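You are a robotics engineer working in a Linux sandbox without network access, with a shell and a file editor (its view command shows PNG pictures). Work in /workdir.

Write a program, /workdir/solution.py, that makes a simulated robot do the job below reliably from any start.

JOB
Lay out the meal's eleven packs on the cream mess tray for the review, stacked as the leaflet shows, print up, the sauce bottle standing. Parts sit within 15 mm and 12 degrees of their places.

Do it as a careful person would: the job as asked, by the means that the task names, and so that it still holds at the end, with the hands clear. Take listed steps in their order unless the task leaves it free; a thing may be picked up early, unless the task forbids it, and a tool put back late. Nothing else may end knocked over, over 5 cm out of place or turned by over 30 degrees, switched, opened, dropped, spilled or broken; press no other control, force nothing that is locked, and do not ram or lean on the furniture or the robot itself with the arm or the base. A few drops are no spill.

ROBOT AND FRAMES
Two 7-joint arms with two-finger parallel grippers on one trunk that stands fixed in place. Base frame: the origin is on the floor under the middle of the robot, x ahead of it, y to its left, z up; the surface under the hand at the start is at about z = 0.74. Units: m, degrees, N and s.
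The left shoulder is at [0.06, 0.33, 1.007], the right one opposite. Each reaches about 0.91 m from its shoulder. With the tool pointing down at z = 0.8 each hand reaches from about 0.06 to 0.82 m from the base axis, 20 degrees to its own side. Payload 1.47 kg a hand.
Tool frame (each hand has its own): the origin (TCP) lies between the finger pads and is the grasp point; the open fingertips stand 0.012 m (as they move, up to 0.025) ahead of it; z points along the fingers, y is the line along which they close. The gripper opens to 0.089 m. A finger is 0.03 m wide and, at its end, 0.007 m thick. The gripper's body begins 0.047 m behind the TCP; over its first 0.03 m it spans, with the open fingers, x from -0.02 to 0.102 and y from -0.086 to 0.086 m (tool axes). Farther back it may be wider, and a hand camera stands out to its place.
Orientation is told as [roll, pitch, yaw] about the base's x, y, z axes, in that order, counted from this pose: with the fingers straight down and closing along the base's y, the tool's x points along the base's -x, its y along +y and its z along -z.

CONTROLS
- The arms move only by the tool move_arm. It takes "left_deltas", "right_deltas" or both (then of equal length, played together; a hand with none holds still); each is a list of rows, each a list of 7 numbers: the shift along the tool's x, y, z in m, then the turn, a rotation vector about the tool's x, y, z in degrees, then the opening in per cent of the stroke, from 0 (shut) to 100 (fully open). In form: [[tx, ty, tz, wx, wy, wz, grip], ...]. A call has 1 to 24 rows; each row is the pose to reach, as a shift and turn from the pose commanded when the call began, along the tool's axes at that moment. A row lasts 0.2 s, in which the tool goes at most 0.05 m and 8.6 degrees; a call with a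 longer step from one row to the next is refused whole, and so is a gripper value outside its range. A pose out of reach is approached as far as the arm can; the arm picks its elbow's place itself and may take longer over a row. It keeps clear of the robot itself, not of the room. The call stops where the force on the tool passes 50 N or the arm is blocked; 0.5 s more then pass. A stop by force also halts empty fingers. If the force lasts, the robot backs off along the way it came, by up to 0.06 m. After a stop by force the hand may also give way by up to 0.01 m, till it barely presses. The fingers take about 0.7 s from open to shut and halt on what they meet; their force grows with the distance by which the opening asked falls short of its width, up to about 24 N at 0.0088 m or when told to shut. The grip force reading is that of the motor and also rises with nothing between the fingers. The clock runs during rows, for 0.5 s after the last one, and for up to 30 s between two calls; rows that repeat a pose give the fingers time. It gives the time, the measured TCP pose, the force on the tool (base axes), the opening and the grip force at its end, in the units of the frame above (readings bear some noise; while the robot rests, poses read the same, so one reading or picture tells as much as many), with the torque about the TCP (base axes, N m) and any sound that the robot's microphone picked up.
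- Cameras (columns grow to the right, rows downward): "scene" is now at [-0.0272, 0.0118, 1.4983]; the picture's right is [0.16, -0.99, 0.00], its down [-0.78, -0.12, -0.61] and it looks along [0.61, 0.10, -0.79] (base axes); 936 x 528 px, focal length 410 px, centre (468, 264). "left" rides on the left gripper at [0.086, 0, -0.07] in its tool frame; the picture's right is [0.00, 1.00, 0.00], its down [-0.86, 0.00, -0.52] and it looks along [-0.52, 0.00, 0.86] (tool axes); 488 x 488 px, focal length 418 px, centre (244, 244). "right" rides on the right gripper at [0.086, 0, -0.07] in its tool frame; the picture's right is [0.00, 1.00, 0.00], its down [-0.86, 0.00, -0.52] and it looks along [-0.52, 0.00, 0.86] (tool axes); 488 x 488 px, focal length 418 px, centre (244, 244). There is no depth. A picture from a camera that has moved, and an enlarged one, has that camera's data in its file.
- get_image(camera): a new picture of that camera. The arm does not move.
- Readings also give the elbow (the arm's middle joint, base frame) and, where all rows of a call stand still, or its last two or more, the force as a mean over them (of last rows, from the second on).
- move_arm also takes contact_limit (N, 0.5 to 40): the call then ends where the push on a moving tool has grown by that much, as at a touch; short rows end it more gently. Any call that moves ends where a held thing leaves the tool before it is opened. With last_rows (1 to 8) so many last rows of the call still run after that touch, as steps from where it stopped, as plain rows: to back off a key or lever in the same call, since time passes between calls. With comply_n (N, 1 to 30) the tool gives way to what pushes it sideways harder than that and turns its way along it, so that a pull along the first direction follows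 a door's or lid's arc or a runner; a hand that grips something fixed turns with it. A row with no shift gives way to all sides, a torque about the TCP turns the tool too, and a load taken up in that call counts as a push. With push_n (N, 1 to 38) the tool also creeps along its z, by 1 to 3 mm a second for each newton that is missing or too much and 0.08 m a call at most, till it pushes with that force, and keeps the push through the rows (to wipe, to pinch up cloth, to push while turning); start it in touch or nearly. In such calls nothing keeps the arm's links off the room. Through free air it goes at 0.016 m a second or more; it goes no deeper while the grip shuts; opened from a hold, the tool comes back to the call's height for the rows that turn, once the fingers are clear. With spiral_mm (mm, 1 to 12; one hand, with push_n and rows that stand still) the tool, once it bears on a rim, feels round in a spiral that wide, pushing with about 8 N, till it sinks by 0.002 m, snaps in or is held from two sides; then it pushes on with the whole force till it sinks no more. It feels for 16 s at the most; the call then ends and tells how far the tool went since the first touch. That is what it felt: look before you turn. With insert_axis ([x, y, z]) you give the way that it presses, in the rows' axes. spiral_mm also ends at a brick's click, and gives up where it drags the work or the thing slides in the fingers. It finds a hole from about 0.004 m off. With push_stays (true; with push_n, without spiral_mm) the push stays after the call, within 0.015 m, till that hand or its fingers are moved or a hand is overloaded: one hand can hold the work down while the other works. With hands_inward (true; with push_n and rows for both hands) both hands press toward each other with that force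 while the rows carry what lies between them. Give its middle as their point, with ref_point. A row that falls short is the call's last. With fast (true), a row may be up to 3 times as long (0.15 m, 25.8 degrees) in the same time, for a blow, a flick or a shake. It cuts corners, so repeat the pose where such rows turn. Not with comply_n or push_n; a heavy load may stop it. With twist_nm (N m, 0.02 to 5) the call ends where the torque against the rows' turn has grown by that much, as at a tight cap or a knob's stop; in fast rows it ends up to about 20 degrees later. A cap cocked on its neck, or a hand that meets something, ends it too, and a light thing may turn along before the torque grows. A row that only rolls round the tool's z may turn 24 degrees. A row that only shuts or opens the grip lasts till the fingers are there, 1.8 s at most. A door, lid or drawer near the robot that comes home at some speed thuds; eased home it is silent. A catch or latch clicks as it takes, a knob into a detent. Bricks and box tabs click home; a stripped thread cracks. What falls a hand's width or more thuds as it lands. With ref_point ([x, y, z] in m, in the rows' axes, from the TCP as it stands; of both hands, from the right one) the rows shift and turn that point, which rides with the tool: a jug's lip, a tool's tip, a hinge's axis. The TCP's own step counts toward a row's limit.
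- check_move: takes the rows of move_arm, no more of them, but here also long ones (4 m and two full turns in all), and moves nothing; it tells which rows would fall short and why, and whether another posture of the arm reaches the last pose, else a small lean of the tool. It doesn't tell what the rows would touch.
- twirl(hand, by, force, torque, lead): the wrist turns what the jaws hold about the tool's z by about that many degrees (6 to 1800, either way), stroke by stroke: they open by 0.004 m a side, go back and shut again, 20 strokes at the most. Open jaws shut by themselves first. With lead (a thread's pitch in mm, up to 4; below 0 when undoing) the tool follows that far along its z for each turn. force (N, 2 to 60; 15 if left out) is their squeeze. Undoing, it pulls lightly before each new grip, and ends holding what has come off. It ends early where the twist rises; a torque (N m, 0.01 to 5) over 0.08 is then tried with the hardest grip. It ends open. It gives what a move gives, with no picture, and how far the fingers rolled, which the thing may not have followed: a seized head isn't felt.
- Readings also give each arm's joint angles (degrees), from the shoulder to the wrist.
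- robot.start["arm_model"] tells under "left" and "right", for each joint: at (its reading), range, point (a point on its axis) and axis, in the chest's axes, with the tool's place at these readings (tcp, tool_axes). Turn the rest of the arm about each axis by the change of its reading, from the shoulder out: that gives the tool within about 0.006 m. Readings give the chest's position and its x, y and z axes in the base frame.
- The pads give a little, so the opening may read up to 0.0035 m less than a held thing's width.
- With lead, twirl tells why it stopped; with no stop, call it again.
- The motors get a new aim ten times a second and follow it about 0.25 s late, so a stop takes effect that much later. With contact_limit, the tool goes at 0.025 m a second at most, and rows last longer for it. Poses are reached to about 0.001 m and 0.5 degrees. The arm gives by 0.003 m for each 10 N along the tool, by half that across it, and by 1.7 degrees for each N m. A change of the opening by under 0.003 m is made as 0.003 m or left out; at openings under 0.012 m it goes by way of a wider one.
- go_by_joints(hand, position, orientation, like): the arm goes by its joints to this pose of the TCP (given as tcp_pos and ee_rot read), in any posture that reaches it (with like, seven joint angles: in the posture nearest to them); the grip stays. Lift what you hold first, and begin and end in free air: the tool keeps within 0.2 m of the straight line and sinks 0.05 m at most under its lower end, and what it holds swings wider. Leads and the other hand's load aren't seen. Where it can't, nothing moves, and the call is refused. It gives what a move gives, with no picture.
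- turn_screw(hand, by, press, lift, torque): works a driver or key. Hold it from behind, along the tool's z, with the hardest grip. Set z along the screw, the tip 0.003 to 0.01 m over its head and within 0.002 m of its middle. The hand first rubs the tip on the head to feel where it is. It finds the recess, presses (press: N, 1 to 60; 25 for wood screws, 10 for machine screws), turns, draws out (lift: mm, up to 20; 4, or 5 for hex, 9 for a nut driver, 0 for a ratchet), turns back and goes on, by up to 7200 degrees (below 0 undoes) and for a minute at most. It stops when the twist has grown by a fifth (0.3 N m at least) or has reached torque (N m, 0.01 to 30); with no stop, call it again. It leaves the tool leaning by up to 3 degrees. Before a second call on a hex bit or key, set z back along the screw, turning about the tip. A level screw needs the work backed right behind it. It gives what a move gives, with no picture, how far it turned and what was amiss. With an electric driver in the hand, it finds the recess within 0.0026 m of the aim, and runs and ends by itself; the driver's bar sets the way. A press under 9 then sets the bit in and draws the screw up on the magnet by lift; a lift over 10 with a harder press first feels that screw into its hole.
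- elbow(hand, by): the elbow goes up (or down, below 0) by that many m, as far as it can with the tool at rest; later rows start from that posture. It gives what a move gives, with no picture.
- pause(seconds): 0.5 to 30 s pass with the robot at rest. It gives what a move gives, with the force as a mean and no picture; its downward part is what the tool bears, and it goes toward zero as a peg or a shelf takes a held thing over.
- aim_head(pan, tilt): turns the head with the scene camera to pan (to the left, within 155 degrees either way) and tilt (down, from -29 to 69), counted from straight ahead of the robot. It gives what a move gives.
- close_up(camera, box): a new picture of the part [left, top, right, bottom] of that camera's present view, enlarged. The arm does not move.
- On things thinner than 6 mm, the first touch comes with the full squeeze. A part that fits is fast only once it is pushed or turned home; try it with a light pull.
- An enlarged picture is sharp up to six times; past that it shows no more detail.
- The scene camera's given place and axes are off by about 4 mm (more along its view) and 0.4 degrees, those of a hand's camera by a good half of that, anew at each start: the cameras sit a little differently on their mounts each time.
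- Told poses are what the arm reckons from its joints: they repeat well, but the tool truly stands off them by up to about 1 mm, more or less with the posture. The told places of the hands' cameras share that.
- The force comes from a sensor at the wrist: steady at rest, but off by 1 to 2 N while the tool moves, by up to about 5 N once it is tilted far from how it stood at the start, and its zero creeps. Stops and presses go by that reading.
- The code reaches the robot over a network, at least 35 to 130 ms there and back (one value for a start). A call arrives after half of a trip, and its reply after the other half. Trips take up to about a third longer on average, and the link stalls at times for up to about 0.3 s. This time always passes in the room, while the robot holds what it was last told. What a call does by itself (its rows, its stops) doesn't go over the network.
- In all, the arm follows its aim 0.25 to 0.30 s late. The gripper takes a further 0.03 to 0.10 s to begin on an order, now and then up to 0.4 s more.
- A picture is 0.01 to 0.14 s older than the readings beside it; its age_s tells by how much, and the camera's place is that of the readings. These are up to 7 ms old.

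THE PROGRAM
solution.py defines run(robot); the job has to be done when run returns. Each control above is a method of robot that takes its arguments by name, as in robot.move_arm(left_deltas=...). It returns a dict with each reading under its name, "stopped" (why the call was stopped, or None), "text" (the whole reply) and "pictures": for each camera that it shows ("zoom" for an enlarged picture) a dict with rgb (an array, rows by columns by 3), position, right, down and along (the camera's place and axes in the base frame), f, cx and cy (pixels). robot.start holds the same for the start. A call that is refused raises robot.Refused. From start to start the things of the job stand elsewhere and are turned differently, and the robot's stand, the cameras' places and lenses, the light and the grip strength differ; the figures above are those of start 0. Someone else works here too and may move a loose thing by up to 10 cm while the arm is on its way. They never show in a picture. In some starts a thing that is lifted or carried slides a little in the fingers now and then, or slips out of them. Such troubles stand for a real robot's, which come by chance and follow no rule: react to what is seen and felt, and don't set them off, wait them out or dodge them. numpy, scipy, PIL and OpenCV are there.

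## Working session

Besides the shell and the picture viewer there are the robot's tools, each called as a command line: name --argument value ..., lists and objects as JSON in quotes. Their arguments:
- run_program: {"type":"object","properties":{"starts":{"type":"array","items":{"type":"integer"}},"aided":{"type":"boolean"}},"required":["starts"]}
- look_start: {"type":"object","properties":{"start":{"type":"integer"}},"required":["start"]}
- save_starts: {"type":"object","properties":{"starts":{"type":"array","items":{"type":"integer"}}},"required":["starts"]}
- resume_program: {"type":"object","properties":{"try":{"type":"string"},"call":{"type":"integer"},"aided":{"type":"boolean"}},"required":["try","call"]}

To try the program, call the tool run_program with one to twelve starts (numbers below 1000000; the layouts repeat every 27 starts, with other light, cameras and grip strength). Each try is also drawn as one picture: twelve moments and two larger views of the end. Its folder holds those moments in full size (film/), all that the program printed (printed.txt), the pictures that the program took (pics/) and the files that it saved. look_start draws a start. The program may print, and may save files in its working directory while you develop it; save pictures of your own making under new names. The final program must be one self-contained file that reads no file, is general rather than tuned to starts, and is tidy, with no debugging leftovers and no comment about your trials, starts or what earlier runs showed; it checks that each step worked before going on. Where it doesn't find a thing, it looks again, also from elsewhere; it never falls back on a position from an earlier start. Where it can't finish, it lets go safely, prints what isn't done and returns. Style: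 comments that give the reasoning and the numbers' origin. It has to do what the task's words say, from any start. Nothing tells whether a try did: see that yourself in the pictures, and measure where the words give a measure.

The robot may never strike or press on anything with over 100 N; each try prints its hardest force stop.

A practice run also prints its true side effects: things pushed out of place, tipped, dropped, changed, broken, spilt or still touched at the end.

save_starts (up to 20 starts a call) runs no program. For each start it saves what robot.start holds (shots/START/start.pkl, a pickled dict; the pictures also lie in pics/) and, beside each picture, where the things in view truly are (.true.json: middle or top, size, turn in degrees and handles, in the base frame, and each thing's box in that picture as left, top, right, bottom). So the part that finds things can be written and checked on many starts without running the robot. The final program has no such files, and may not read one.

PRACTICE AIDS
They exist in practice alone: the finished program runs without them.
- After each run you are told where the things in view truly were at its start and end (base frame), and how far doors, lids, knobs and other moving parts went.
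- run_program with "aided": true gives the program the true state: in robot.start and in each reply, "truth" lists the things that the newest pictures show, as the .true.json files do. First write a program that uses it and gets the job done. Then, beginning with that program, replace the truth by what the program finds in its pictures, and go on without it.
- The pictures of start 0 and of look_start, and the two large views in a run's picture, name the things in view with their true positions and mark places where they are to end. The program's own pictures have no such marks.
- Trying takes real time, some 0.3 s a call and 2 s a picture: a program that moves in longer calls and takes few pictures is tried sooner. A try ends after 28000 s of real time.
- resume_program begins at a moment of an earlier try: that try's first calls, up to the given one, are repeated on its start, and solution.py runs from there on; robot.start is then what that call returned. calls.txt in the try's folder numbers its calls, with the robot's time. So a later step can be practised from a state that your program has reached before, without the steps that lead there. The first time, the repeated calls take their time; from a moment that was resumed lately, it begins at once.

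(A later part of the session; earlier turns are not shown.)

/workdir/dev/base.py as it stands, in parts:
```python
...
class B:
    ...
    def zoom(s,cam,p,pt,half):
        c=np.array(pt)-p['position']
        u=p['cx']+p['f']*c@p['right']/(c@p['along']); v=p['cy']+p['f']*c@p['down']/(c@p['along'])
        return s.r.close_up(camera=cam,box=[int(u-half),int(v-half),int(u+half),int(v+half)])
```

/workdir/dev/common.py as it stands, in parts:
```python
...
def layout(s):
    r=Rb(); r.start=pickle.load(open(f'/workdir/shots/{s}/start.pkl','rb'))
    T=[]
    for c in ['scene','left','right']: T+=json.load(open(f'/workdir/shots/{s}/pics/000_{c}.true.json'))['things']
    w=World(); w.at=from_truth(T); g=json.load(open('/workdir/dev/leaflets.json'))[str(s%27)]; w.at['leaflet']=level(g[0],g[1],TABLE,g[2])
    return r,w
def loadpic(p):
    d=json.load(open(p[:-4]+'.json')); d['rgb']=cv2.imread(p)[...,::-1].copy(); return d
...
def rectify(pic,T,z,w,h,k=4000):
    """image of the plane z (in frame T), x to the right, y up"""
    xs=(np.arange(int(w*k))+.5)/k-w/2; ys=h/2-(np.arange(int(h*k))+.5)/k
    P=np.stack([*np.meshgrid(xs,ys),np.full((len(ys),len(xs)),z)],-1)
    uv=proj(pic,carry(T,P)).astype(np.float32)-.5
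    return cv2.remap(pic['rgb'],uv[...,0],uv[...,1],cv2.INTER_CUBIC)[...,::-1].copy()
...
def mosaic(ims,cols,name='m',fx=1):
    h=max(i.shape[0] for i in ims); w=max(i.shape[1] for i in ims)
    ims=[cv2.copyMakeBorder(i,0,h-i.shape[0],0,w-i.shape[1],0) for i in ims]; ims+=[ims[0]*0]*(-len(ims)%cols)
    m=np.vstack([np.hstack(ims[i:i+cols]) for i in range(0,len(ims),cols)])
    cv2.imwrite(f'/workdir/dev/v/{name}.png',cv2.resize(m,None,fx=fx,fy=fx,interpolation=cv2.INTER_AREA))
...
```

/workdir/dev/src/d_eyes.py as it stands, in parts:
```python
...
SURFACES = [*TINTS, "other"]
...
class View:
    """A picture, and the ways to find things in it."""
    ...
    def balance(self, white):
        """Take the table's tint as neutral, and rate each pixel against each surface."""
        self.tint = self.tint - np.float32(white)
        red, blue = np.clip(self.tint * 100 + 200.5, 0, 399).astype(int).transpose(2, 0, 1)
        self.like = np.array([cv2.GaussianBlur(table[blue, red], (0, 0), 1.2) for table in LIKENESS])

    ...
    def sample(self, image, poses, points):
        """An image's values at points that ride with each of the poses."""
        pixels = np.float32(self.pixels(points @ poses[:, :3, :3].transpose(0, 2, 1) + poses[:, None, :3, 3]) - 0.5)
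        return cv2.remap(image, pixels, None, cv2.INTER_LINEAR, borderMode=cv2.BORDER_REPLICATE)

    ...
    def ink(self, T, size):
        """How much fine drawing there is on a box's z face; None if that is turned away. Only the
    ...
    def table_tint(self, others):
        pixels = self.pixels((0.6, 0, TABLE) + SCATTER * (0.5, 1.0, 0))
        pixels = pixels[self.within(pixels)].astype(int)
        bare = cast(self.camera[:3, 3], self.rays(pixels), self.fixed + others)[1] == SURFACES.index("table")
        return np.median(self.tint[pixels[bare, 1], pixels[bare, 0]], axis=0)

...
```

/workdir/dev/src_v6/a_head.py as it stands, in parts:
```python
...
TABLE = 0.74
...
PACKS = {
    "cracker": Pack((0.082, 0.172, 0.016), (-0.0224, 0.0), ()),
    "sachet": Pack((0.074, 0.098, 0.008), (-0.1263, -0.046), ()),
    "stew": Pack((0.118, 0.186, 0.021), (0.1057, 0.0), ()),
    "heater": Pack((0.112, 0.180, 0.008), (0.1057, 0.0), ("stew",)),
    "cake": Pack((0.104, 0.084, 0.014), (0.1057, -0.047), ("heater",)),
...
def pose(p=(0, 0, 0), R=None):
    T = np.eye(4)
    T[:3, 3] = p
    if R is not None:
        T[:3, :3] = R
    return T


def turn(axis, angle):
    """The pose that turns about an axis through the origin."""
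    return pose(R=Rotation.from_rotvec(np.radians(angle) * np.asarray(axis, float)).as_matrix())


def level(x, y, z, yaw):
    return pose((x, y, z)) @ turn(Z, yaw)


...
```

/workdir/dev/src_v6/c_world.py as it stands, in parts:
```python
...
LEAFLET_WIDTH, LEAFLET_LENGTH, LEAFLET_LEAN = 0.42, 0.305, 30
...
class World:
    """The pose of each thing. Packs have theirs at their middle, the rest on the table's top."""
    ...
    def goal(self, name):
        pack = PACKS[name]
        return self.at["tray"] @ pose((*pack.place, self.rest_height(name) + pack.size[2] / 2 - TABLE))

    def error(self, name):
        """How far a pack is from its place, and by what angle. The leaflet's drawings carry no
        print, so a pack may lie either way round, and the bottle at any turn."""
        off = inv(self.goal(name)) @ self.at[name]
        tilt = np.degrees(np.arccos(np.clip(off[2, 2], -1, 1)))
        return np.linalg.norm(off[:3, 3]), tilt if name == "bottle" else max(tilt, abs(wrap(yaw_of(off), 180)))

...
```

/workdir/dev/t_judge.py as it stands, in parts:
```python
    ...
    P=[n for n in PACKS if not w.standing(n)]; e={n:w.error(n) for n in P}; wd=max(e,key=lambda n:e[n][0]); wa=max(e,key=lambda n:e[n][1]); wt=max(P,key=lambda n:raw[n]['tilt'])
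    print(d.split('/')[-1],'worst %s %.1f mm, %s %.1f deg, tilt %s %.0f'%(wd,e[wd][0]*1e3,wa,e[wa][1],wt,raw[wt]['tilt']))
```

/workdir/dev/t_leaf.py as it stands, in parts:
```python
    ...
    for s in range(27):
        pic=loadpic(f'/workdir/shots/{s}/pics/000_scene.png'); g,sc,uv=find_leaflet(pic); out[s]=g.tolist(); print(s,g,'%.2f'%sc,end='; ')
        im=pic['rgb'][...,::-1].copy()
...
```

View /workdir/runs/027_start150/film.png

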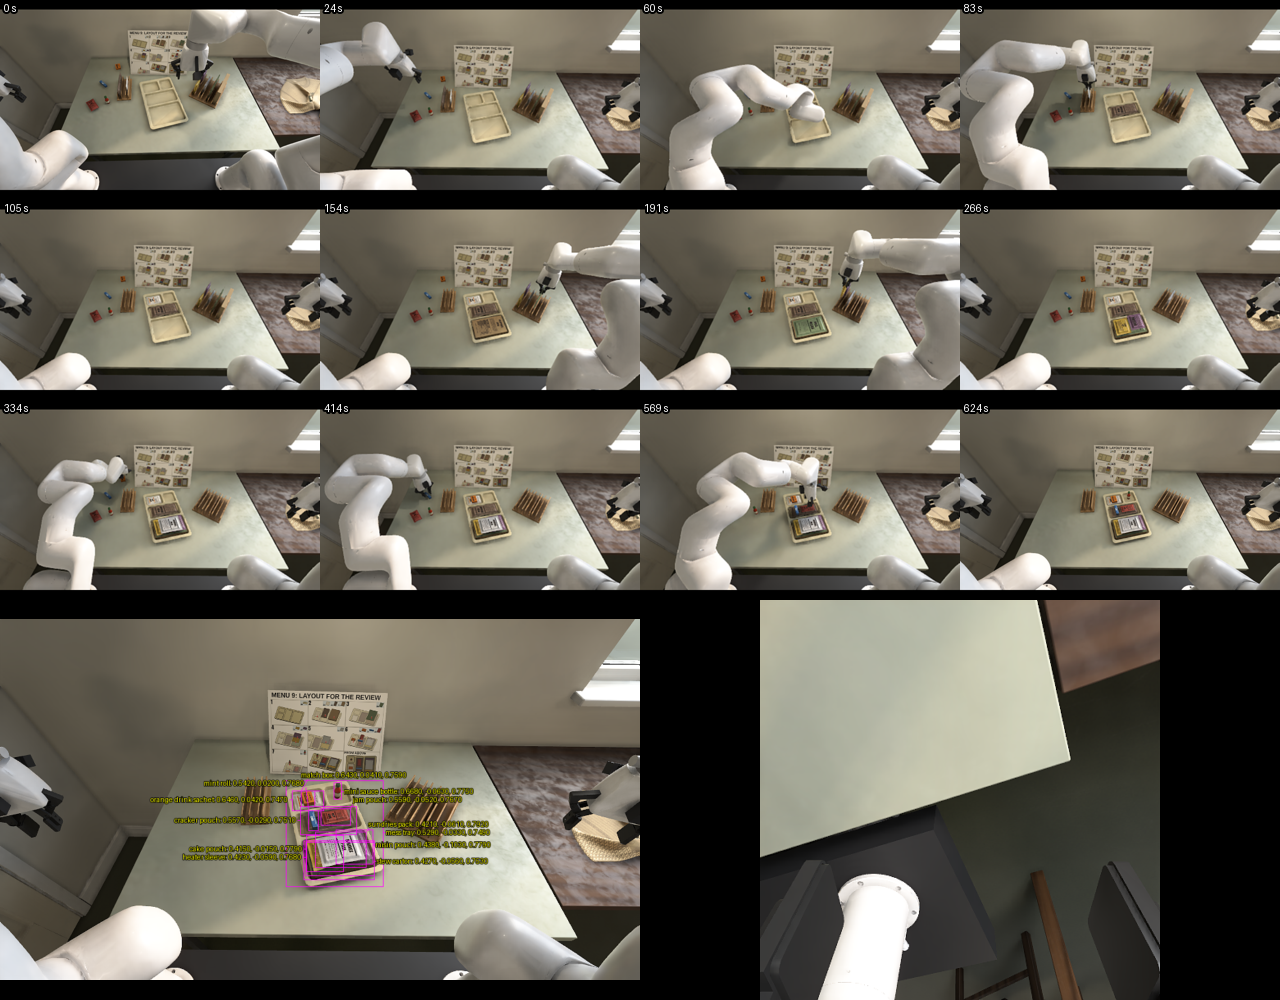

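run_program --starts '[159,160,161,162,163,164,165,166,167,168,169,170]'

```text
start 159: the program ran to its end; ended at 447 s after 260 calls; force stops 0; side effects: none; picture: runs/028_start159/film.png
truly, at the start (base frame, m): mess tray middle [0.634, 0.044, 0.749], turned -1.0 degrees; stew carton middle [0.644, -0.3, 0.809], turned -92.0 degrees; heater sleeve middle [0.645, -0.253, 0.806], turned -92.0 degrees; raisin pouch middle [0.705, -0.16, 0.802], turned -92.0 degrees; cake pouch middle [0.589, -0.158, 0.802], turned -92.0 degrees; sundries pack middle [0.646, -0.206, 0.798], turned -92.0 degrees; cracker pouch middle [0.732, 0.335, 0.791], turned -91.0 degrees; jam pouch middle [0.816, 0.447, 0.748], turned -17.0 degrees; mint roll middle [0.574, 0.256, 0.749], turned -18.0 degrees; orange drink sachet middle [0.731, 0.288, 0.787], turned -91.0 degrees; match box middle [0.607, 0.418, 0.748], turned 162.0 degrees; mini sauce bottle middle [0.826, 0.195, 0.772], turned 136.0 degrees; pouch rack middle [0.731, 0.312, 0.764], turned -91.0 degrees
truly, at the end (base frame, m): mess tray middle [0.634, 0.044, 0.749], turned -1.0 degrees; stew carton middle [0.735, 0.041, 0.753], turned 179.0 degrees; heater sleeve middle [0.734, 0.042, 0.768], turned 179.0 degrees; raisin pouch middle [0.739, 0.087, 0.779], turned 179.0 degrees; cake pouch middle [0.736, -0.004, 0.779], turned 179.0 degrees; sundries pack middle [0.738, 0.042, 0.792], turned 179.0 degrees; cracker pouch middle [0.614, 0.047, 0.751], turned -1.0 degrees; jam pouch middle [0.612, 0.071, 0.767], turned 179.0 degrees; mint roll middle [0.613, -0.005, 0.768], turned -1.0 degrees; orange drink sachet middle [0.51, -0.001, 0.747], turned -1.0 degrees; match box middle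 [0.508, -0.001, 0.759], turned 179.0 degrees; mini sauce bottle middle [0.508, 0.107, 0.775], turned 105.0 degrees
matches: the fingers met something
All eleven packs are seen in their places.

start 160: the program ran to its end; ended at 361 s after 225 calls; force stops 0; side effects: none; picture: runs/028_start160/film.png
truly, at the start (base frame, m): mess tray middle [0.674, -0.007, 0.749], turned -90.0 degrees; stew carton middle [0.533, -0.406, 0.809], turned -106.0 degrees; heater sleeve middle [0.545, -0.36, 0.806], turned -106.0 degrees; raisin pouch middle [0.625, -0.284, 0.802], turned -106.0 degrees; cake pouch middle [0.513, -0.254, 0.802], turned -106.0 degrees; sundries pack middle [0.557, -0.315, 0.798], turned -106.0 degrees; cracker pouch middle [0.672, 0.309, 0.791], turned -75.0 degrees; jam pouch middle [0.513, 0.414, 0.748], turned -149.0 degrees; mint roll middle [0.889, 0.357, 0.749], turned -157.0 degrees; orange drink sachet middle [0.685, 0.264, 0.787], turned -75.0 degrees; match box middle [0.513, 0.186, 0.748], turned 155.0 degrees; mini sauce bottle middle [0.773, 0.436, 0.772], turned -40.0 degrees; pouch rack middle [0.551, -0.337, 0.764], turned -105.0 degrees
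truly, at the end (base frame, m): mess tray middle [0.674, -0.007, 0.749], turned -90.0 degrees; stew carton middle [0.674, -0.11, 0.753], turned -90.0 degrees; heater sleeve middle [0.673, -0.11, 0.768], turned -90.0 degrees; raisin pouch middle [0.72, -0.113, 0.779], turned -90.0 degrees; cake pouch middle [0.626, -0.114, 0.779], turned -90.0 degrees; sundries pack middle [0.672, -0.109, 0.792], turned -90.0 degrees; cracker pouch middle [0.673, 0.015, 0.751], turned -90.0 degrees; jam pouch middle [0.702, 0.019, 0.767], turned -90.0 degrees; mint roll middle [0.625, 0.018, 0.768], turned 90.0 degrees; orange drink sachet middle [0.626, 0.114, 0.747], turned -90.0 degrees; match box middle [0.628, 0.122, 0.759], turned 90.0 degrees; mini sauce bottle middle [0.735, 0.123, 0.775], turned -70.0 degrees; pouch rack middle [0.551, -0.337, 0.764], turned -105.0 degrees
All eleven packs are seen in their places.

start 161: the program ran to its end; ended at 398 s after 237 calls; force stops 0; side effects: none; picture: runs/028_start161/film.png
truly, at the start (base frame, m): mess tray middle [0.574, 0.035, 0.749], turned -89.0 degrees; stew carton middle [0.655, -0.377, 0.809], turned -118.0 degrees; heater sleeve middle [0.676, -0.336, 0.806], turned -118.0 degrees; raisin pouch middle [0.77, -0.278, 0.802], turned -118.0 degrees; cake pouch middle [0.666, -0.225, 0.802], turned -118.0 degrees; sundries pack middle [0.697, -0.294, 0.798], turned -118.0 degrees; cracker pouch middle [0.711, 0.371, 0.791], turned -79.0 degrees; jam pouch middle [0.536, 0.313, 0.748], turned 165.0 degrees; mint roll middle [0.44, 0.303, 0.749], turned -115.0 degrees; orange drink sachet middle [0.72, 0.325, 0.787], turned -79.0 degrees; match box middle [0.725, 0.518, 0.748], turned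 93.0 degrees; mini sauce bottle middle [0.714, 0.439, 0.772], turned 85.0 degrees; pouch rack middle [0.686, -0.315, 0.764], turned -117.0 degrees
truly, at the end (base frame, m): mess tray middle [0.574, 0.035, 0.749], turned -89.0 degrees; stew carton middle [0.58, -0.073, 0.753], turned -88.0 degrees; heater sleeve middle [0.579, -0.073, 0.768], turned -89.0 degrees; raisin pouch middle [0.626, -0.074, 0.779], turned -88.0 degrees; cake pouch middle [0.529, -0.072, 0.779], turned -87.0 degrees; sundries pack middle [0.576, -0.07, 0.792], turned -88.0 degrees; cracker pouch middle [0.57, 0.054, 0.751], turned -88.0 degrees; jam pouch middle [0.599, 0.058, 0.767], turned 91.0 degrees; mint roll middle [0.527, 0.057, 0.768], turned 91.0 degrees; orange drink sachet middle [0.523, 0.161, 0.747], turned -89.0 degrees; match box middle [0.527, 0.164, 0.759], turned -89.0 degrees; mini sauce bottle middle [0.631, 0.164, 0.775], turned 56.0 degrees
All eleven packs are seen in their places.

start 162: the program ran to its end; ended at 418 s after 255 calls; force stops 0; side effects: none; picture: runs/028_start162/film.png
truly, at the start (base frame, m): mess tray middle [0.588, 0.082, 0.749], turned -82.0 degrees; stew carton middle [0.513, -0.31, 0.809], turned -94.0 degrees; heater sleeve middle [0.516, -0.263, 0.806], turned -94.0 degrees; raisin pouch middle [0.578, -0.172, 0.802], turned -94.0 degrees; cake pouch middle [0.462, -0.167, 0.802], turned -94.0 degrees; sundries pack middle [0.518, -0.216, 0.798], turned -94.0 degrees; cracker pouch middle [0.691, 0.411, 0.791], turned -99.0 degrees; jam pouch middle [0.514, 0.552, 0.748], turned 133.0 degrees; mint roll middle [0.447, 0.334, 0.749], turned -17.0 degrees; orange drink sachet middle [0.684, 0.365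, 0.787], turned -99.0 degrees; match box middle [0.851, 0.444, 0.748], turned -52.0 degrees; mini sauce bottle middle [0.652, 0.573, 0.772], turned -84.0 degrees; pouch rack middle [0.517, -0.24, 0.764], turned -93.0 degrees; pouch rack middle [0.688, 0.388, 0.764], turned -99.0 degrees
truly, at the end (base frame, m): mess tray middle [0.588, 0.082, 0.749], turned -82.0 degrees; stew carton middle [0.598, -0.022, 0.753], turned 97.0 degrees; heater sleeve middle [0.603, -0.023, 0.768], turned 98.0 degrees; raisin pouch middle [0.646, -0.016, 0.779], turned -83.0 degrees; cake pouch middle [0.553, -0.03, 0.779], turned 96.0 degrees; sundries pack middle [0.599, -0.022, 0.792], turned -82.0 degrees; cracker pouch middle [0.583, 0.098, 0.751], turned -82.0 degrees; jam pouch middle [0.611, 0.107, 0.767], turned 97.0 degrees; mint roll middle [0.537, 0.099, 0.768], turned -83.0 degrees; orange drink sachet middle [0.523, 0.198, 0.747], turned -83.0 degrees; match box middle [0.525, 0.201, 0.759], turned -82.0 degrees; mini sauce bottle middle [0.63, 0.215, 0.775], turned -106.0 degrees
All eleven packs are seen in their places.

start 163: the program ran to its end; ended at 481 s after 285 calls; force stops 0; side effects: none; picture: runs/028_start163/film.png
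truly, at the start (base frame, m): mess tray middle [0.486, -0.044, 0.749], turned 162.0 degrees; stew carton middle [0.644, -0.408, 0.809], turned -84.0 degrees; heater sleeve middle [0.639, -0.361, 0.806], turned -84.0 degrees; raisin pouch middle [0.686, -0.261, 0.802], turned -84.0 degrees; cake pouch middle [0.57, -0.274, 0.802], turned -84.0 degrees; sundries pack middle [0.634, -0.314, 0.798], turned -84.0 degrees; cracker pouch middle [0.637, 0.283, 0.791], turned -109.0 degrees; jam pouch middle [0.639, 0.42, 0.748], turned -85.0 degrees; mint roll middle [0.411, 0.219, 0.749], turned -25.0 degrees; orange drink sachet middle [0.621, 0.238, 0.787], turned -109.0 degrees; mini sauce bottle middle [0.793, 0.253, 0.772], turned 106.0 degrees; pouch rack middle [0.636, -0.338, 0.764], turned -83.0 degrees; pouch rack middle [0.629, 0.26, 0.764], turned -109.0 degrees
truly, at the end (base frame, m): mess tray middle [0.486, -0.044, 0.749], turned 162.0 degrees; stew carton middle [0.385, -0.012, 0.753], turned -18.0 degrees; heater sleeve middle [0.383, -0.011, 0.768], turned -18.0 degrees; raisin pouch middle [0.369, -0.056, 0.779], turned -18.0 degrees; cake pouch middle [0.398, 0.032, 0.779], turned -18.0 degrees; sundries pack middle [0.383, -0.012, 0.792], turned -18.0 degrees; cracker pouch middle [0.509, -0.056, 0.751], turned -18.0 degrees; jam pouch middle [0.501, -0.074, 0.767], turned 162.0 degrees; mint roll middle [0.521, -0.005, 0.768], turned -18.0 degrees; orange drink sachet middle [0.617, -0.041, 0.747], turned -18.0 degrees; match box middle [0.618, -0.04, 0.759], turned -18.0 degrees; mini sauce bottle middle [0.585, -0.141, 0.775], turned 59.0 degrees
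All eleven packs are seen in their places.

start 164: the program ran to its end; ended at 435 s after 252 calls; force stops 0; side effects: none; picture: runs/028_start164/film.png
truly, at the start (base frame, m): mess tray middle [0.474, -0.006, 0.749], turned -167.0 degrees; stew carton middle [0.567, -0.436, 0.809], turned -123.0 degrees; heater sleeve middle [0.593, -0.396, 0.806], turned -123.0 degrees; raisin pouch middle [0.692, -0.348, 0.802], turned -123.0 degrees; cake pouch middle [0.594, -0.286, 0.802], turned -123.0 degrees; sundries pack middle [0.618, -0.357, 0.798], turned -123.0 degrees; cracker pouch middle [0.624, 0.237, 0.791], turned -90.0 degrees; jam pouch middle [0.785, 0.27, 0.748], turned 152.0 degrees; mint roll middle [0.6, 0.333, 0.749], turned -69.0 degrees; orange drink sachet middle [0.624, 0.19, 0.787], turned -90.0 degrees; match box middle [0.389, 0.201, 0.748], turned 162.0 degrees; mini sauce bottle middle [0.908, 0.353, 0.772], turned 101.0 degrees; pouch rack middle [0.605, -0.376, 0.764], turned -123.0 degrees; pouch rack middle [0.624, 0.213, 0.764], turned -90.0 degrees; layout leaflet middle [0.875, -0.1, 0.873], turned -88.0 degrees
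truly, at the end (base frame, m): mess tray middle [0.474, -0.006, 0.749], turned -167.0 degrees; stew carton middle [0.371, -0.028, 0.753], turned 12.0 degrees; heater sleeve middle [0.376, -0.03, 0.768], turned 12.0 degrees; raisin pouch middle [0.381, -0.073, 0.779], turned 13.0 degrees; cake pouch middle [0.362, 0.014, 0.779], turned -166.0 degrees; sundries pack middle [0.371, -0.031, 0.792], turned 14.0 degrees; cracker pouch middle [0.497, 0.004, 0.751], turned 13.0 degrees; jam pouch middle [0.5, -0.028, 0.767], turned 13.0 degrees; mint roll middle [0.486, 0.05, 0.768], turned 13.0 degrees; orange drink sachet middle [0.59, 0.073, 0.747], turned 13.0 degrees; match box middle [0.587, 0.069, 0.759], turned -167.0 degrees; mini sauce bottle middle [0.611, -0.039, 0.775], turned 54.0 degrees; pouch rack middle [0.605, -0.376, 0.764], turned -123.0 degrees
All eleven packs are seen in their places.

start 165: the program ran to its end; ended at 504 s after 285 calls; force stops 0; side effects: none; picture: runs/028_start165/film.png
truly, at the start (base frame, m): mess tray middle [0.46, -0.03, 0.749], turned 167.0 degrees; stew carton middle [0.736, -0.464, 0.809], turned -92.0 degrees; heater sleeve middle [0.737, -0.417, 0.806], turned -91.0 degrees; raisin pouch middle [0.796, -0.323, 0.802], turned -92.0 degrees; cake pouch middle [0.68, -0.322, 0.802], turned -92.0 degrees; sundries pack middle [0.737, -0.37, 0.798], turned -92.0 degrees; cracker pouch middle [0.647, 0.238, 0.791], turned -98.0 degrees; jam pouch middle [0.482, 0.369, 0.748], turned 44.0 degrees; mint roll middle [0.42, 0.259, 0.749], turned 13.0 degrees; orange drink sachet middle [0.64, 0.192, 0.787], turned -98.0 degrees; match box middle [0.671, 0.361, 0.748], turned -43.0 degrees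; mini sauce bottle middle [0.873, 0.228, 0.772], turned -126.0 degrees; pouch rack middle [0.737, -0.393, 0.764], turned -91.0 degrees; pouch rack middle [0.643, 0.215, 0.764], turned -98.0 degrees; layout leaflet middle [0.865, -0.052, 0.873], turned -88.0 degrees
truly, at the end (base frame, m): mess tray middle [0.46, -0.03, 0.749], turned 167.0 degrees; stew carton middle [0.359, -0.007, 0.753], turned -14.0 degrees; heater sleeve middle [0.356, -0.003, 0.768], turned -14.0 degrees; raisin pouch middle [0.345, -0.051, 0.779], turned -14.0 degrees; cake pouch middle [0.367, 0.04, 0.779], turned -13.0 degrees; sundries pack middle [0.355, -0.006, 0.792], turned -13.0 degrees; cracker pouch middle [0.486, -0.036, 0.751], turned -13.0 degrees; jam pouch middle [0.475, -0.063, 0.767], turned -14.0 degrees; mint roll middle [0.494, 0.011, 0.768], turned -13.0 degrees; orange drink sachet middle [0.59, -0.013, 0.747], turned -14.0 degrees; match box middle [0.594, -0.015, 0.759], turned -14.0 degrees; mini sauce bottle middle [0.57, -0.121, 0.775], turned -140.0 degrees
mints: it is no longer between the fingers
All eleven packs are seen in their places.

start 166: the program ran to its end; ended at 426 s after 245 calls; force stops 0; side effects: none; picture: runs/028_start166/film.png
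truly, at the start (base frame, m): mess tray middle [0.584, -0.016, 0.749], turned -27.0 degrees; stew carton middle [0.582, -0.409, 0.809], turned -98.0 degrees; heater sleeve middle [0.588, -0.362, 0.806], turned -98.0 degrees; raisin pouch middle [0.658, -0.277, 0.802], turned -98.0 degrees; cake pouch middle [0.543, -0.261, 0.802], turned -98.0 degrees; sundries pack middle [0.594, -0.316, 0.798], turned -98.0 degrees; cracker pouch middle [0.7, 0.28, 0.791], turned -88.0 degrees; jam pouch middle [0.49, 0.27, 0.748], turned 62.0 degrees; mint roll middle [0.6, 0.403, 0.749], turned -140.0 degrees; orange drink sachet middle [0.702, 0.233, 0.787], turned -88.0 degrees; match box middle [0.801, 0.354, 0.748], turned -170.0 degrees; mini sauce bottle middle [0.649, 0.336, 0.772], turned 23.0 degrees; pouch rack middle [0.701, 0.256, 0.764], turned -88.0 degrees; pouch rack middle [0.591, -0.339, 0.764], turned -98.0 degrees
truly, at the end (base frame, m): mess tray middle [0.584, -0.016, 0.749], turned -27.0 degrees; stew carton middle [0.679, -0.062, 0.753], turned 153.0 degrees; heater sleeve middle [0.678, -0.062, 0.768], turned 153.0 degrees; raisin pouch middle [0.698, -0.023, 0.779], turned 152.0 degrees; cake pouch middle [0.657, -0.101, 0.779], turned 152.0 degrees; sundries pack middle [0.678, -0.061, 0.792], turned 153.0 degrees; cracker pouch middle [0.565, -0.008, 0.751], turned -27.0 degrees; jam pouch middle [0.579, 0.018, 0.767], turned -27.0 degrees; mint roll middle [0.542, -0.05, 0.768], turned 153.0 degrees; orange drink sachet middle [0.447, 0.002, 0.747], turned -27.0 degrees; match box middle [0.451, 0.001, 0.759], turned 153.0 degrees; mini sauce bottle middle [0.5, 0.097, 0.775], turned -4.0 degrees
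All eleven packs are seen in their places.

start 167: the program ran to its end; ended at 474 s after 277 calls; force stops 0; side effects: none; picture: runs/028_start167/film.png
truly, at the start (base frame, m): mess tray middle [0.616, 0.008, 0.749], turned -176.0 degrees; stew carton middle [0.693, -0.393, 0.809], turned -75.0 degrees; heater sleeve middle [0.68, -0.348, 0.806], turned -75.0 degrees; raisin pouch middle [0.711, -0.242, 0.802], turned -75.0 degrees; cake pouch middle [0.599, -0.273, 0.802], turned -75.0 degrees; sundries pack middle [0.668, -0.303, 0.798], turned -75.0 degrees; cracker pouch middle [0.725, 0.266, 0.791], turned -88.0 degrees; jam pouch middle [0.748, 0.357, 0.748], turned -29.0 degrees; mint roll middle [0.557, 0.321, 0.749], turned 114.0 degrees; orange drink sachet middle [0.727, 0.219, 0.787], turned -88.0 degrees; match box middle [0.893, 0.379, 0.748], turned -13.0 degrees; mini sauce bottle middle [0.857, 0.444, 0.772], turned -25.0 degrees; pouch rack middle [0.674, -0.326, 0.764], turned -75.0 degrees
truly, at the end (base frame, m): mess tray middle [0.616, 0.008, 0.749], turned -176.0 degrees; stew carton middle [0.51, 0.002, 0.753], turned -175.0 degrees; heater sleeve middle [0.508, 0.003, 0.768], turned -176.0 degrees; raisin pouch middle [0.509, -0.045, 0.779], turned -176.0 degrees; cake pouch middle [0.504, 0.048, 0.779], turned -175.0 degrees; sundries pack middle [0.508, 0.0, 0.792], turned -175.0 degrees; cracker pouch middle [0.644, 0.008, 0.751], turned 4.0 degrees; jam pouch middle [0.642, -0.017, 0.767], turned -175.0 degrees; mint roll middle [0.634, 0.058, 0.768], turned -176.0 degrees; orange drink sachet middle [0.738, 0.06, 0.747], turned 5.0 degrees; match box middle [0.738, 0.063, 0.759], turned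 4.0 degrees; mini sauce bottle middle [0.747, -0.043, 0.775], turned -51.0 degrees
All eleven packs are seen in their places.

start 168: the program ran to its end; ended at 436 s after 259 calls; force stops 0; side effects: none; picture: runs/028_start168/film.png
truly, at the start (base frame, m): mess tray middle [0.665, 0.042, 0.749], turned -84.0 degrees; stew carton middle [0.602, -0.356, 0.809], turned -83.0 degrees; heater sleeve middle [0.596, -0.31, 0.806], turned -83.0 degrees; raisin pouch middle [0.641, -0.209, 0.802], turned -83.0 degrees; cake pouch middle [0.526, -0.225, 0.802], turned -83.0 degrees; sundries pack middle [0.59, -0.263, 0.798], turned -83.0 degrees; cracker pouch middle [0.714, 0.38, 0.791], turned -107.0 degrees; jam pouch middle [0.535, 0.44, 0.748], turned 49.0 degrees; mint roll middle [0.862, 0.337, 0.749], turned 44.0 degrees; orange drink sachet middle [0.7, 0.335, 0.787], turned -107.0 degrees; match box middle [0.849, 0.474, 0.748], turned 32.0 degrees; mini sauce bottle middle [0.671, 0.52, 0.772], turned 68.0 degrees; pouch rack middle [0.593, -0.286, 0.764], turned -82.0 degrees; pouch rack middle [0.707, 0.358, 0.764], turned -107.0 degrees
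truly, at the end (base frame, m): mess tray middle [0.665, 0.041, 0.749], turned -84.0 degrees; stew carton middle [0.677, -0.063, 0.753], turned 95.0 degrees; heater sleeve middle [0.679, -0.06, 0.768], turned 96.0 degrees; raisin pouch middle [0.724, -0.063, 0.779], turned -84.0 degrees; cake pouch middle [0.629, -0.069, 0.779], turned 96.0 degrees; sundries pack middle [0.675, -0.063, 0.792], turned -84.0 degrees; cracker pouch middle [0.665, 0.058, 0.751], turned -84.0 degrees; jam pouch middle [0.693, 0.067, 0.767], turned 96.0 degrees; mint roll middle [0.615, 0.057, 0.768], turned -84.0 degrees; orange drink sachet middle [0.604, 0.164, 0.747], turned -84.0 degrees; match box middle [0.607, 0.162, 0.759], turned -84.0 degrees; mini sauce bottle middle [0.714, 0.174, 0.775], turned 44.0 degrees
All eleven packs are seen in their places.

start 169: the program ran to its end; ended at 434 s after 256 calls; force stops 0; side effects: none; picture: runs/028_start169/film.png
truly, at the start (base frame, m): mess tray middle [0.462, 0.069, 0.749], turned -166.0 degrees; stew carton middle [0.466, -0.324, 0.809], turned -119.0 degrees; heater sleeve middle [0.488, -0.283, 0.806], turned -119.0 degrees; raisin pouch middle [0.584, -0.227, 0.802], turned -119.0 degrees; cake pouch middle [0.481, -0.173, 0.802], turned -119.0 degrees; sundries pack middle [0.51, -0.241, 0.798], turned -119.0 degrees; cracker pouch middle [0.648, 0.346, 0.791], turned -104.0 degrees; jam pouch middle [0.626, 0.44, 0.748], turned -92.0 degrees; mint roll middle [0.83, 0.319, 0.749], turned -164.0 degrees; orange drink sachet middle [0.636, 0.301, 0.787], turned -104.0 degrees; match box middle [0.792, 0.496, 0.748], turned -74.0 degrees; mini sauce bottle middle [0.716, 0.221, 0.772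], turned -103.0 degrees; pouch rack middle [0.499, -0.262, 0.764], turned -118.0 degrees; layout leaflet middle [0.816, -0.02, 0.873], turned -89.0 degrees
truly, at the end (base frame, m): mess tray middle [0.462, 0.069, 0.749], turned -166.0 degrees; stew carton middle [0.359, 0.045, 0.753], turned -165.0 degrees; heater sleeve middle [0.356, 0.045, 0.768], turned -166.0 degrees; raisin pouch middle [0.372, -0.001, 0.779], turned -166.0 degrees; cake pouch middle [0.35, 0.092, 0.779], turned -166.0 degrees; sundries pack middle [0.358, 0.045, 0.792], turned -166.0 degrees; cracker pouch middle [0.489, 0.079, 0.751], turned 14.0 degrees; jam pouch middle [0.493, 0.05, 0.767], turned -165.0 degrees; mint roll middle [0.476, 0.125, 0.768], turned -166.0 degrees; orange drink sachet middle [0.573, 0.148, 0.747], turned 14.0 degrees; match box middle [0.576, 0.147, 0.759], turned -166.0 degrees; mini sauce bottle middle [0.603, 0.042, 0.775], turned -59.0 degrees; pouch rack middle [0.499, -0.262, 0.764], turned -118.0 degrees
All eleven packs are seen in their places.

start 170: the program ran to its end; ended at 472 s after 272 calls; force stops 0; side effects: none; picture: runs/028_start170/film.png
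truly, at the start (base frame, m): mess tray middle [0.607, -0.05, 0.749], turned -1.0 degrees; stew carton middle [0.612, -0.384, 0.809], turned -76.0 degrees; heater sleeve middle [0.6, -0.339, 0.806], turned -76.0 degrees; raisin pouch middle [0.634, -0.233, 0.802], turned -76.0 degrees; cake pouch middle [0.521, -0.262, 0.802], turned -76.0 degrees; sundries pack middle [0.589, -0.293, 0.798], turned -76.0 degrees; cracker pouch middle [0.702, 0.228, 0.791], turned -62.0 degrees; jam pouch middle [0.478, 0.228, 0.748], turned -102.0 degrees; mint roll middle [0.886, 0.148, 0.749], turned -132.0 degrees; orange drink sachet middle [0.725, 0.187, 0.787], turned -62.0 degrees; match box middle [0.663, 0.348, 0.748], turned 144.0 degrees; mini sauce bottle middle [0.775, 0.394, 0.772], turned -147.0 degrees; pouch rack middle [0.595, -0.316, 0.764], turned -76.0 degrees; pouch rack middle [0.713, 0.208, 0.764], turned -62.0 degrees
truly, at the end (base frame, m): mess tray middle [0.607, -0.05, 0.749], turned -1.0 degrees; stew carton middle [0.713, -0.052, 0.753], turned 179.0 degrees; heater sleeve middle [0.711, -0.049, 0.768], turned 179.0 degrees; raisin pouch middle [0.715, -0.004, 0.779], turned 179.0 degrees; cake pouch middle [0.712, -0.098, 0.779], turned 178.0 degrees; sundries pack middle [0.711, -0.047, 0.792], turned 179.0 degrees; cracker pouch middle [0.587, -0.049, 0.751], turned -1.0 degrees; jam pouch middle [0.587, -0.022, 0.767], turned 179.0 degrees; mint roll middle [0.585, -0.098, 0.768], turned 179.0 degrees; orange drink sachet middle [0.479, -0.09, 0.747], turned 0.0 degrees; match box middle [0.485, -0.092, 0.759], turned 179.0 degrees; mini sauce bottle middle [0.485, 0.015, 0.775], turned -178.0 degrees
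All eleven packs are seen in their places.
```

```bash
cd /workdir; ls runs/028_start159; cat runs/028_start159/printed.txt | head; cat > /tmp/ends.txt <<'E'
159 tray .634 .044 .749 -1;stew .735 .041 .753 179;heater .734 .042 .768 179;raisins .739 .087 .779 179;cake .736 -.004 .779 179;sundries .738 .042 .792 179;cracker .614 .047 .751 -1;jam .612 .071 .767 179;mints .613 -.005 .768 -1;sachet .51 -.001 .747 -1;matches .508 -.001 .759 179;bottle .508 .107 .775 105
160 tray .674 -.007 .749 -90;stew .674 -.11 .753 -90;heater .673 -.11 .768 -90;raisins .72 -.113 .779 -90;cake .626 -.114 .779 -90;sundries .672 -.109 .792 -90;cracker .673 .015 .751 -90;jam .702 .019 .767 -90;mints .625 .018 .768 90;sachet .626 .114 .747 -90;matches .628 .122 .759 90;bottle .735 .123 .775 -70
161 tray .574 .035 .749 -89;stew .58 -.073 .753 -88;heater .579 -.073 .768 -89;raisins .626 -.074 .779 -88;cake .529 -.072 .779 -87;sundries .576 -.07 .792 -88;cracker .57 .054 .751 -88;jam .599 .058 .767 91;mints .527 .057 .768 91;sachet .523 .161 .747 -89;matches .527 .164 .759 -89;bottle .631 .164 .775 56
162 tray .588 .082 .749 -82;stew .598 -.022 .753 97;heater .603 -.023 .768 98;raisins .646 -.016 .779 -83;cake .553 -.03 .779 96;sundries .599 -.022 .792 -82;cracker .583 .098 .751 -82;jam .611 .107 .767 97;mints .537 .099 .768 -83;sachet .523 .198 .747 -83;matches .525 .201 .759 -82;bottle .63 .215 .775 -106
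163 tray .486 -.044 .749 162;stew .385 -.012 .753 -18;heater .383 -.011 .768 -18;raisins .369 -.056 .779 -18;cake .398 .032 .779 -18;sundries .383 -.012 .792 -18;cracker .509 -.056 .751 -18;jam .501 -.074 .767 162;mints .521 -.005 .768 -18;sachet .617 -.041 .747 -18;matches .618 -.04 .759 -18;bottle .585 -.141 .775 59
164 tray .474 -.006 .749 -167;stew .371 -.028 .753 12;heater .376 -.03 .768 12;raisins .381 -.073 .779 13;cake .362 .014 .779 -166;sundries .371 -.031 .792 14;cracker .497 .004 .751 13;jam .5 -.028 .767 13;mints .486 .05 .768 13;sachet .59 .073 .747 13;matches .587 .069 .759 -167;bottle .611 -.039 .775 54
165 tray .46 -.03 .749 167;stew .359 -.007 .753 -14;heater .356 -.003 .768 -14;raisins .345 -.051 .779 -14;cake .367 .04 .779 -13;sundries .355 -.006 .792 -13;cracker .486 -.036 .751 -13;jam .475 -.063 .767 -14;mints .494 .011 .768 -13;sachet .59 -.013 .747 -14;matches .594 -.015 .759 -14;bottle .57 -.121 .775 -140
166 tray .584 -.016 .749 -27;stew .679 -.062 .753 153;heater .678 -.062 .768 153;raisins .698 -.023 .779 152;cake .657 -.101 .779 152;sundries .678 -.061 .792 153;cracker .565 -.008 .751 -27;jam .579 .018 .767 -27;mints .542 -.05 .768 153;sachet .447 .002 .747 -27;matches .451 .001 .759 153;bottle .5 .097 .775 -4
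167 tray .616 .008 .749 -176;stew .51 .002 .753 -175;heater .508 .003 .768 -176;raisins .509 -.045 .779 -176;cake .504 .048 .779 -175;sundries .508 .0 .792 -175;cracker .644 .008 .751 4;jam .642 -.017 .767 -175;mints .634 .058 .768 -176;sachet .738 .06 .747 5;matches .738 .063 .759 4;bottle .747 -.043 .775 -51
168 tray .665 .041 .749 -84;stew .677 -.063 .753 95;heater .679 -.06 .768 96;raisins .724 -.063 .779 -84;cake .629 -.069 .779 96;sundries .675 -.063 .792 -84;cracker .665 .058 .751 -84;jam .693 .067 .767 96;mints .615 .057 .768 -84;sachet .604 .164 .747 -84;matches .607 .162 .759 -84;bottle .714 .174 .775 44
169 tray .462 .069 .749 -166;stew .359 .045 .753 -165;heater .356 .045 .768 -166;raisins .372 -.001 .779 -166;cake .35 .092 .779 -166;sundries .358 .045 .792 -166;cracker .489 .079 .751 14;jam .493 .05 .767 -165;mints .476 .125 .768 -166;sachet .573 .148 .747 14;matches .576 .147 .759 -166;bottle .603 .042 .775 -59
170 tray .607 -.05 .749 -1;stew .713 -.052 .753 179;heater .711 -.049 .768 179;raisins .715 -.004 .779 179;cake .712 -.098 .779 178;sundries .711 -.047 .792 179;cracker .587 -.049 .751 -1;jam .587 -.022 .767 179;mints .585 -.098 .768 179;sachet .479 -.09 .747 0;matches .485 -.092 .759 179;bottle .485 .015 .775 -178
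E
cd dev; cat > t_ends.py <<'E'
from common import *
ims=[]
for l in open(sys.argv[1]):
    s,rest=l.split(' ',1); w=World()
    for t in rest.split(';'):
        n,*v=t.split(); v=list(map(float,v)); w.at[n]=level(v[0],v[1],TABLE if n=='tray' else v[2],v[3])
    e={n:w.error(n) for n in PACKS}; wd=max(e,key=lambda n:e[n][0]); wa=max(e,key=lambda n:e[n][1])
    print(s,'worst %s %.1f mm, %s %.1f deg'%(wd,e[wd][0]*1e3,wa,e[wa][1]))
    d=sorted(glob.glob(f'/workdir/runs/*_start{s}'))[-1]
    f=sorted(glob.glob(d+'/pics/*zoom.png'),key=lambda f:int(os.path.basename(f).split('_')[0]))[-1]
    im=rectify(loadpic(f),w.at['tray'],0.03,0.42,0.27,1400); cv2.putText(im,s,(4,20),0,.7,(0,0,255),2); ims.append(im)
mosaic(ims,3)
E
OMP_NUM_THREADS=1 python3 t_ends.py /tmp/ends.txt
```

```text
calls.txt
film
film.png
pics
printed.txt
solution.py
matches: the fingers met something
All eleven packs are seen in their places.
159 worst heater 5.7 mm, cracker 0.0 deg
160 worst sachet 5.7 mm, bottle 0.0 deg
161 worst raisins 5.2 mm, cake 2.0 deg
162 worst cracker 6.5 mm, cake 2.0 deg
163 worst cracker 5.4 mm, cracker 0.0 deg
164 worst sachet 6.6 mm, stew 1.0 deg
165 worst cracker 4.3 mm, sachet 1.0 deg
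166 worst cake 4.9 mm, cake 1.0 deg
167 worst cracker 5.9 mm, sachet 1.0 deg
168 worst cracker 5.8 mm, stew 1.0 deg
169 worst cracker 7.0 mm, stew 1.0 deg
170 worst matches 5.4 mm, sachet 1.0 deg
```

View /workdir/dev/v/m.png

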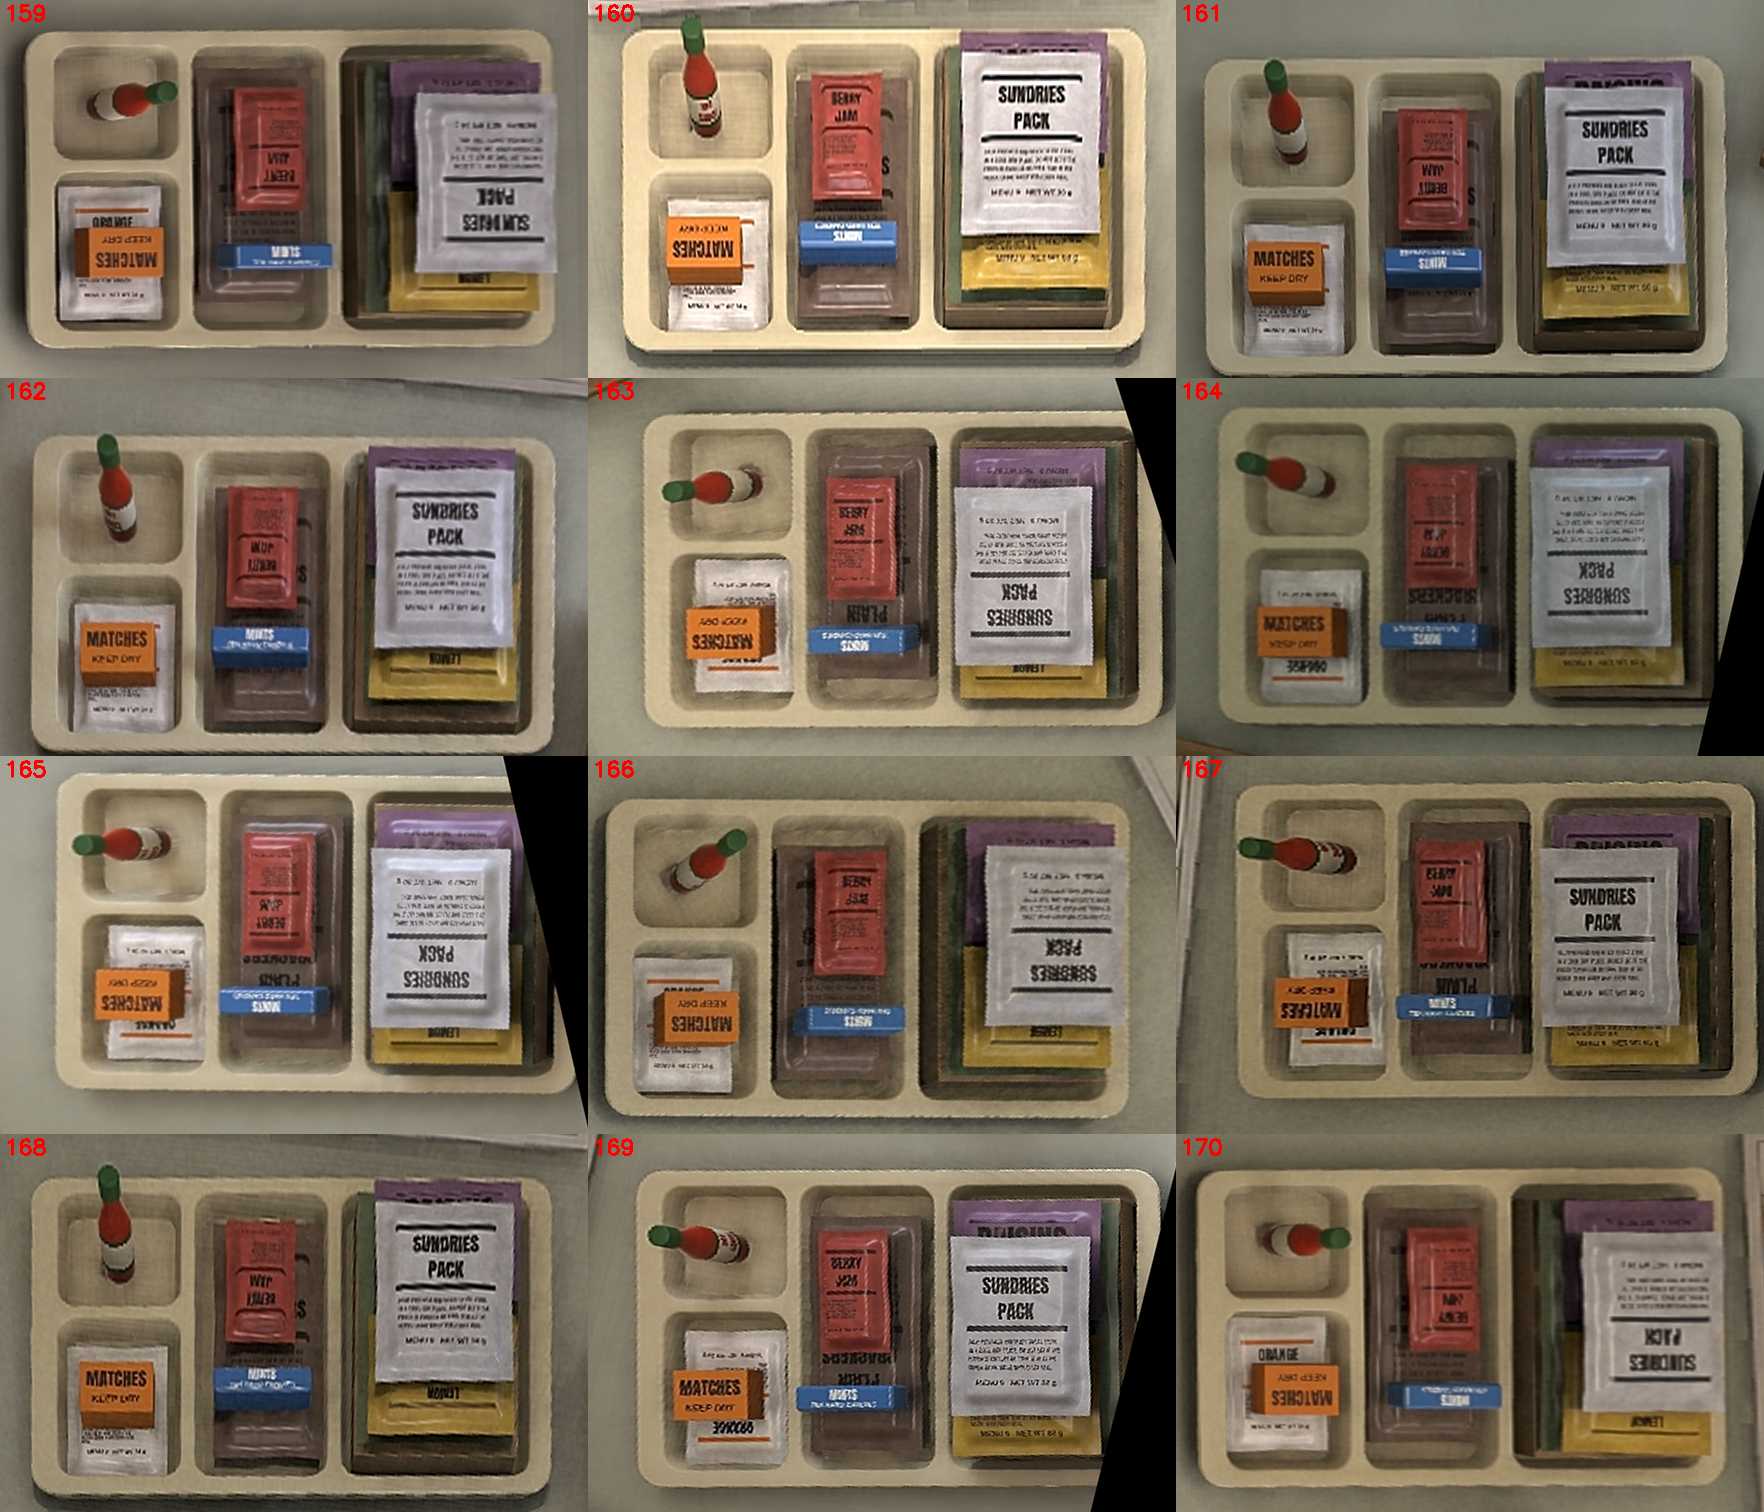

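```bash
cd /workdir/dev; cat > t_hidden.py <<'E'
from common import *
ims=[]
for l in open('/tmp/ends.txt'):
    s,rest=l.split(' ',1); v=list(map(float,rest.split(';')[0].split()[1:])); tray=level(v[0],v[1],TABLE,v[3])
    d=sorted(glob.glob(f'/workdir/runs/*_start{s}'))[-1]; w=World(); w.at['tray']=tray
    F=sorted(glob.glob(d+'/pics/*zoom.png'),key=lambda f:int(os.path.basename(f).split('_')[0]))
    best={'stew':(0,None),'heater':(0,None)}; white=None
    for f in F:
        pic=loadpic(f); vw=View(pic)
        if white is None: white=vw.table_tint([])
        vw.balance(white)
        for n in best:
            P=np.mgrid[-.04:.04:12j,-.07:.07:12j,:1].reshape(3,-1).T; G=w.goal(n)[None]
            sc=vw.sample(vw.like[SURFACES.index(n)],G,P).mean()+(0.6 if (vw.ink(G[0],PACKS[n].size) or 0)>.05 else 0)*(vw.sample(vw.like[SURFACES.index(n)],G,P).mean()>.3)
            if sc>best[n][0]: best[n]=(sc,pic)
    for n in best:
        im=rectify(best[n][1],w.goal(n),0.005,0.15,0.22,1300); cv2.putText(im,s,(4,20),0,.7,(0,0,255),2); ims.append(im)
mosaic(ims,8,'h')
ims=[]
for s in range(27):
    r,w=layout(s); pic=loadpic(f'/workdir/shots/{s}/pics/000_scene.png')
    T=w.at['leaflet']@turn(Y,LEAFLET_LEAN-90)@pose((0.05,-0.07,0))@turn(Z,-90)
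    im=rectify(pic,T,0,0.29,0.11,1200); cv2.putText(im,str(s),(4,20),0,.6,(0,0,255),2); ims.append(im)
mosaic(ims,5,'l')
E
OMP_NUM_THREADS=1 python3 t_hidden.py; for s in 159 165; do ls ../runs/028_start$s/pics | grep png | tail -22 | tr '\n' ' '; echo; done; grep -c "" ../runs/028_start159/calls.txt; grep -il "left the tool\|thud" ../runs/028_*/calls.txt; sed -n 150,175p ../runs/028_start159/calls.txt | cut -c1-160
```

```text
190_zoom.png 193_left.png 201_zoom.png 204_left.png 210_zoom.png 213_left.png 216_left.png 223_zoom.png 230_zoom.png 234_left.png 237_left.png 242_zoom.png 250_zoom.png 254_left.png 257_left.png 265_zoom.png 271_zoom.png 277_left.png 280_left.png 286_zoom.png 294_zoom.png 298_left.png 
219_right.png 227_zoom.png 230_left.png 233_left.png 240_zoom.png 247_zoom.png 251_left.png 254_left.png 257_zoom.png 260_left.png 263_left.png 269_zoom.png 276_zoom.png 279_left.png 283_left.png 289_zoom.png 296_zoom.png 302_left.png 305_left.png 312_zoom.png 321_zoom.png 325_right.png 
259
150 276.1 s close_up
151 277.3 s move_arm
152 279.4 s move_arm
153 280.9 s move_arm
154 284.9 s move_arm
155 287.5 s go_by_joints
156 289.9 s go_by_joints
157 290.0 s close_up
158 292.2 s move_arm
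159 294.4 s go_by_joints
160 294.5 s get_image
161 297.6 s move_arm
162 301.7 s move_arm
163 303.1 s move_arm
164 304.5 s move_arm
165 306.1 s go_by_joints
166 307.6 s go_by_joints
167 307.6 s close_up
168 309.7 s move_arm
169 312.4 s go_by_joints
170 312.5 s get_image
171 316.0 s move_arm
172 317.3 s move_arm
173 318.7 s move_arm
174 320.6 s go_by_joints
175 320.6 s close_up
```

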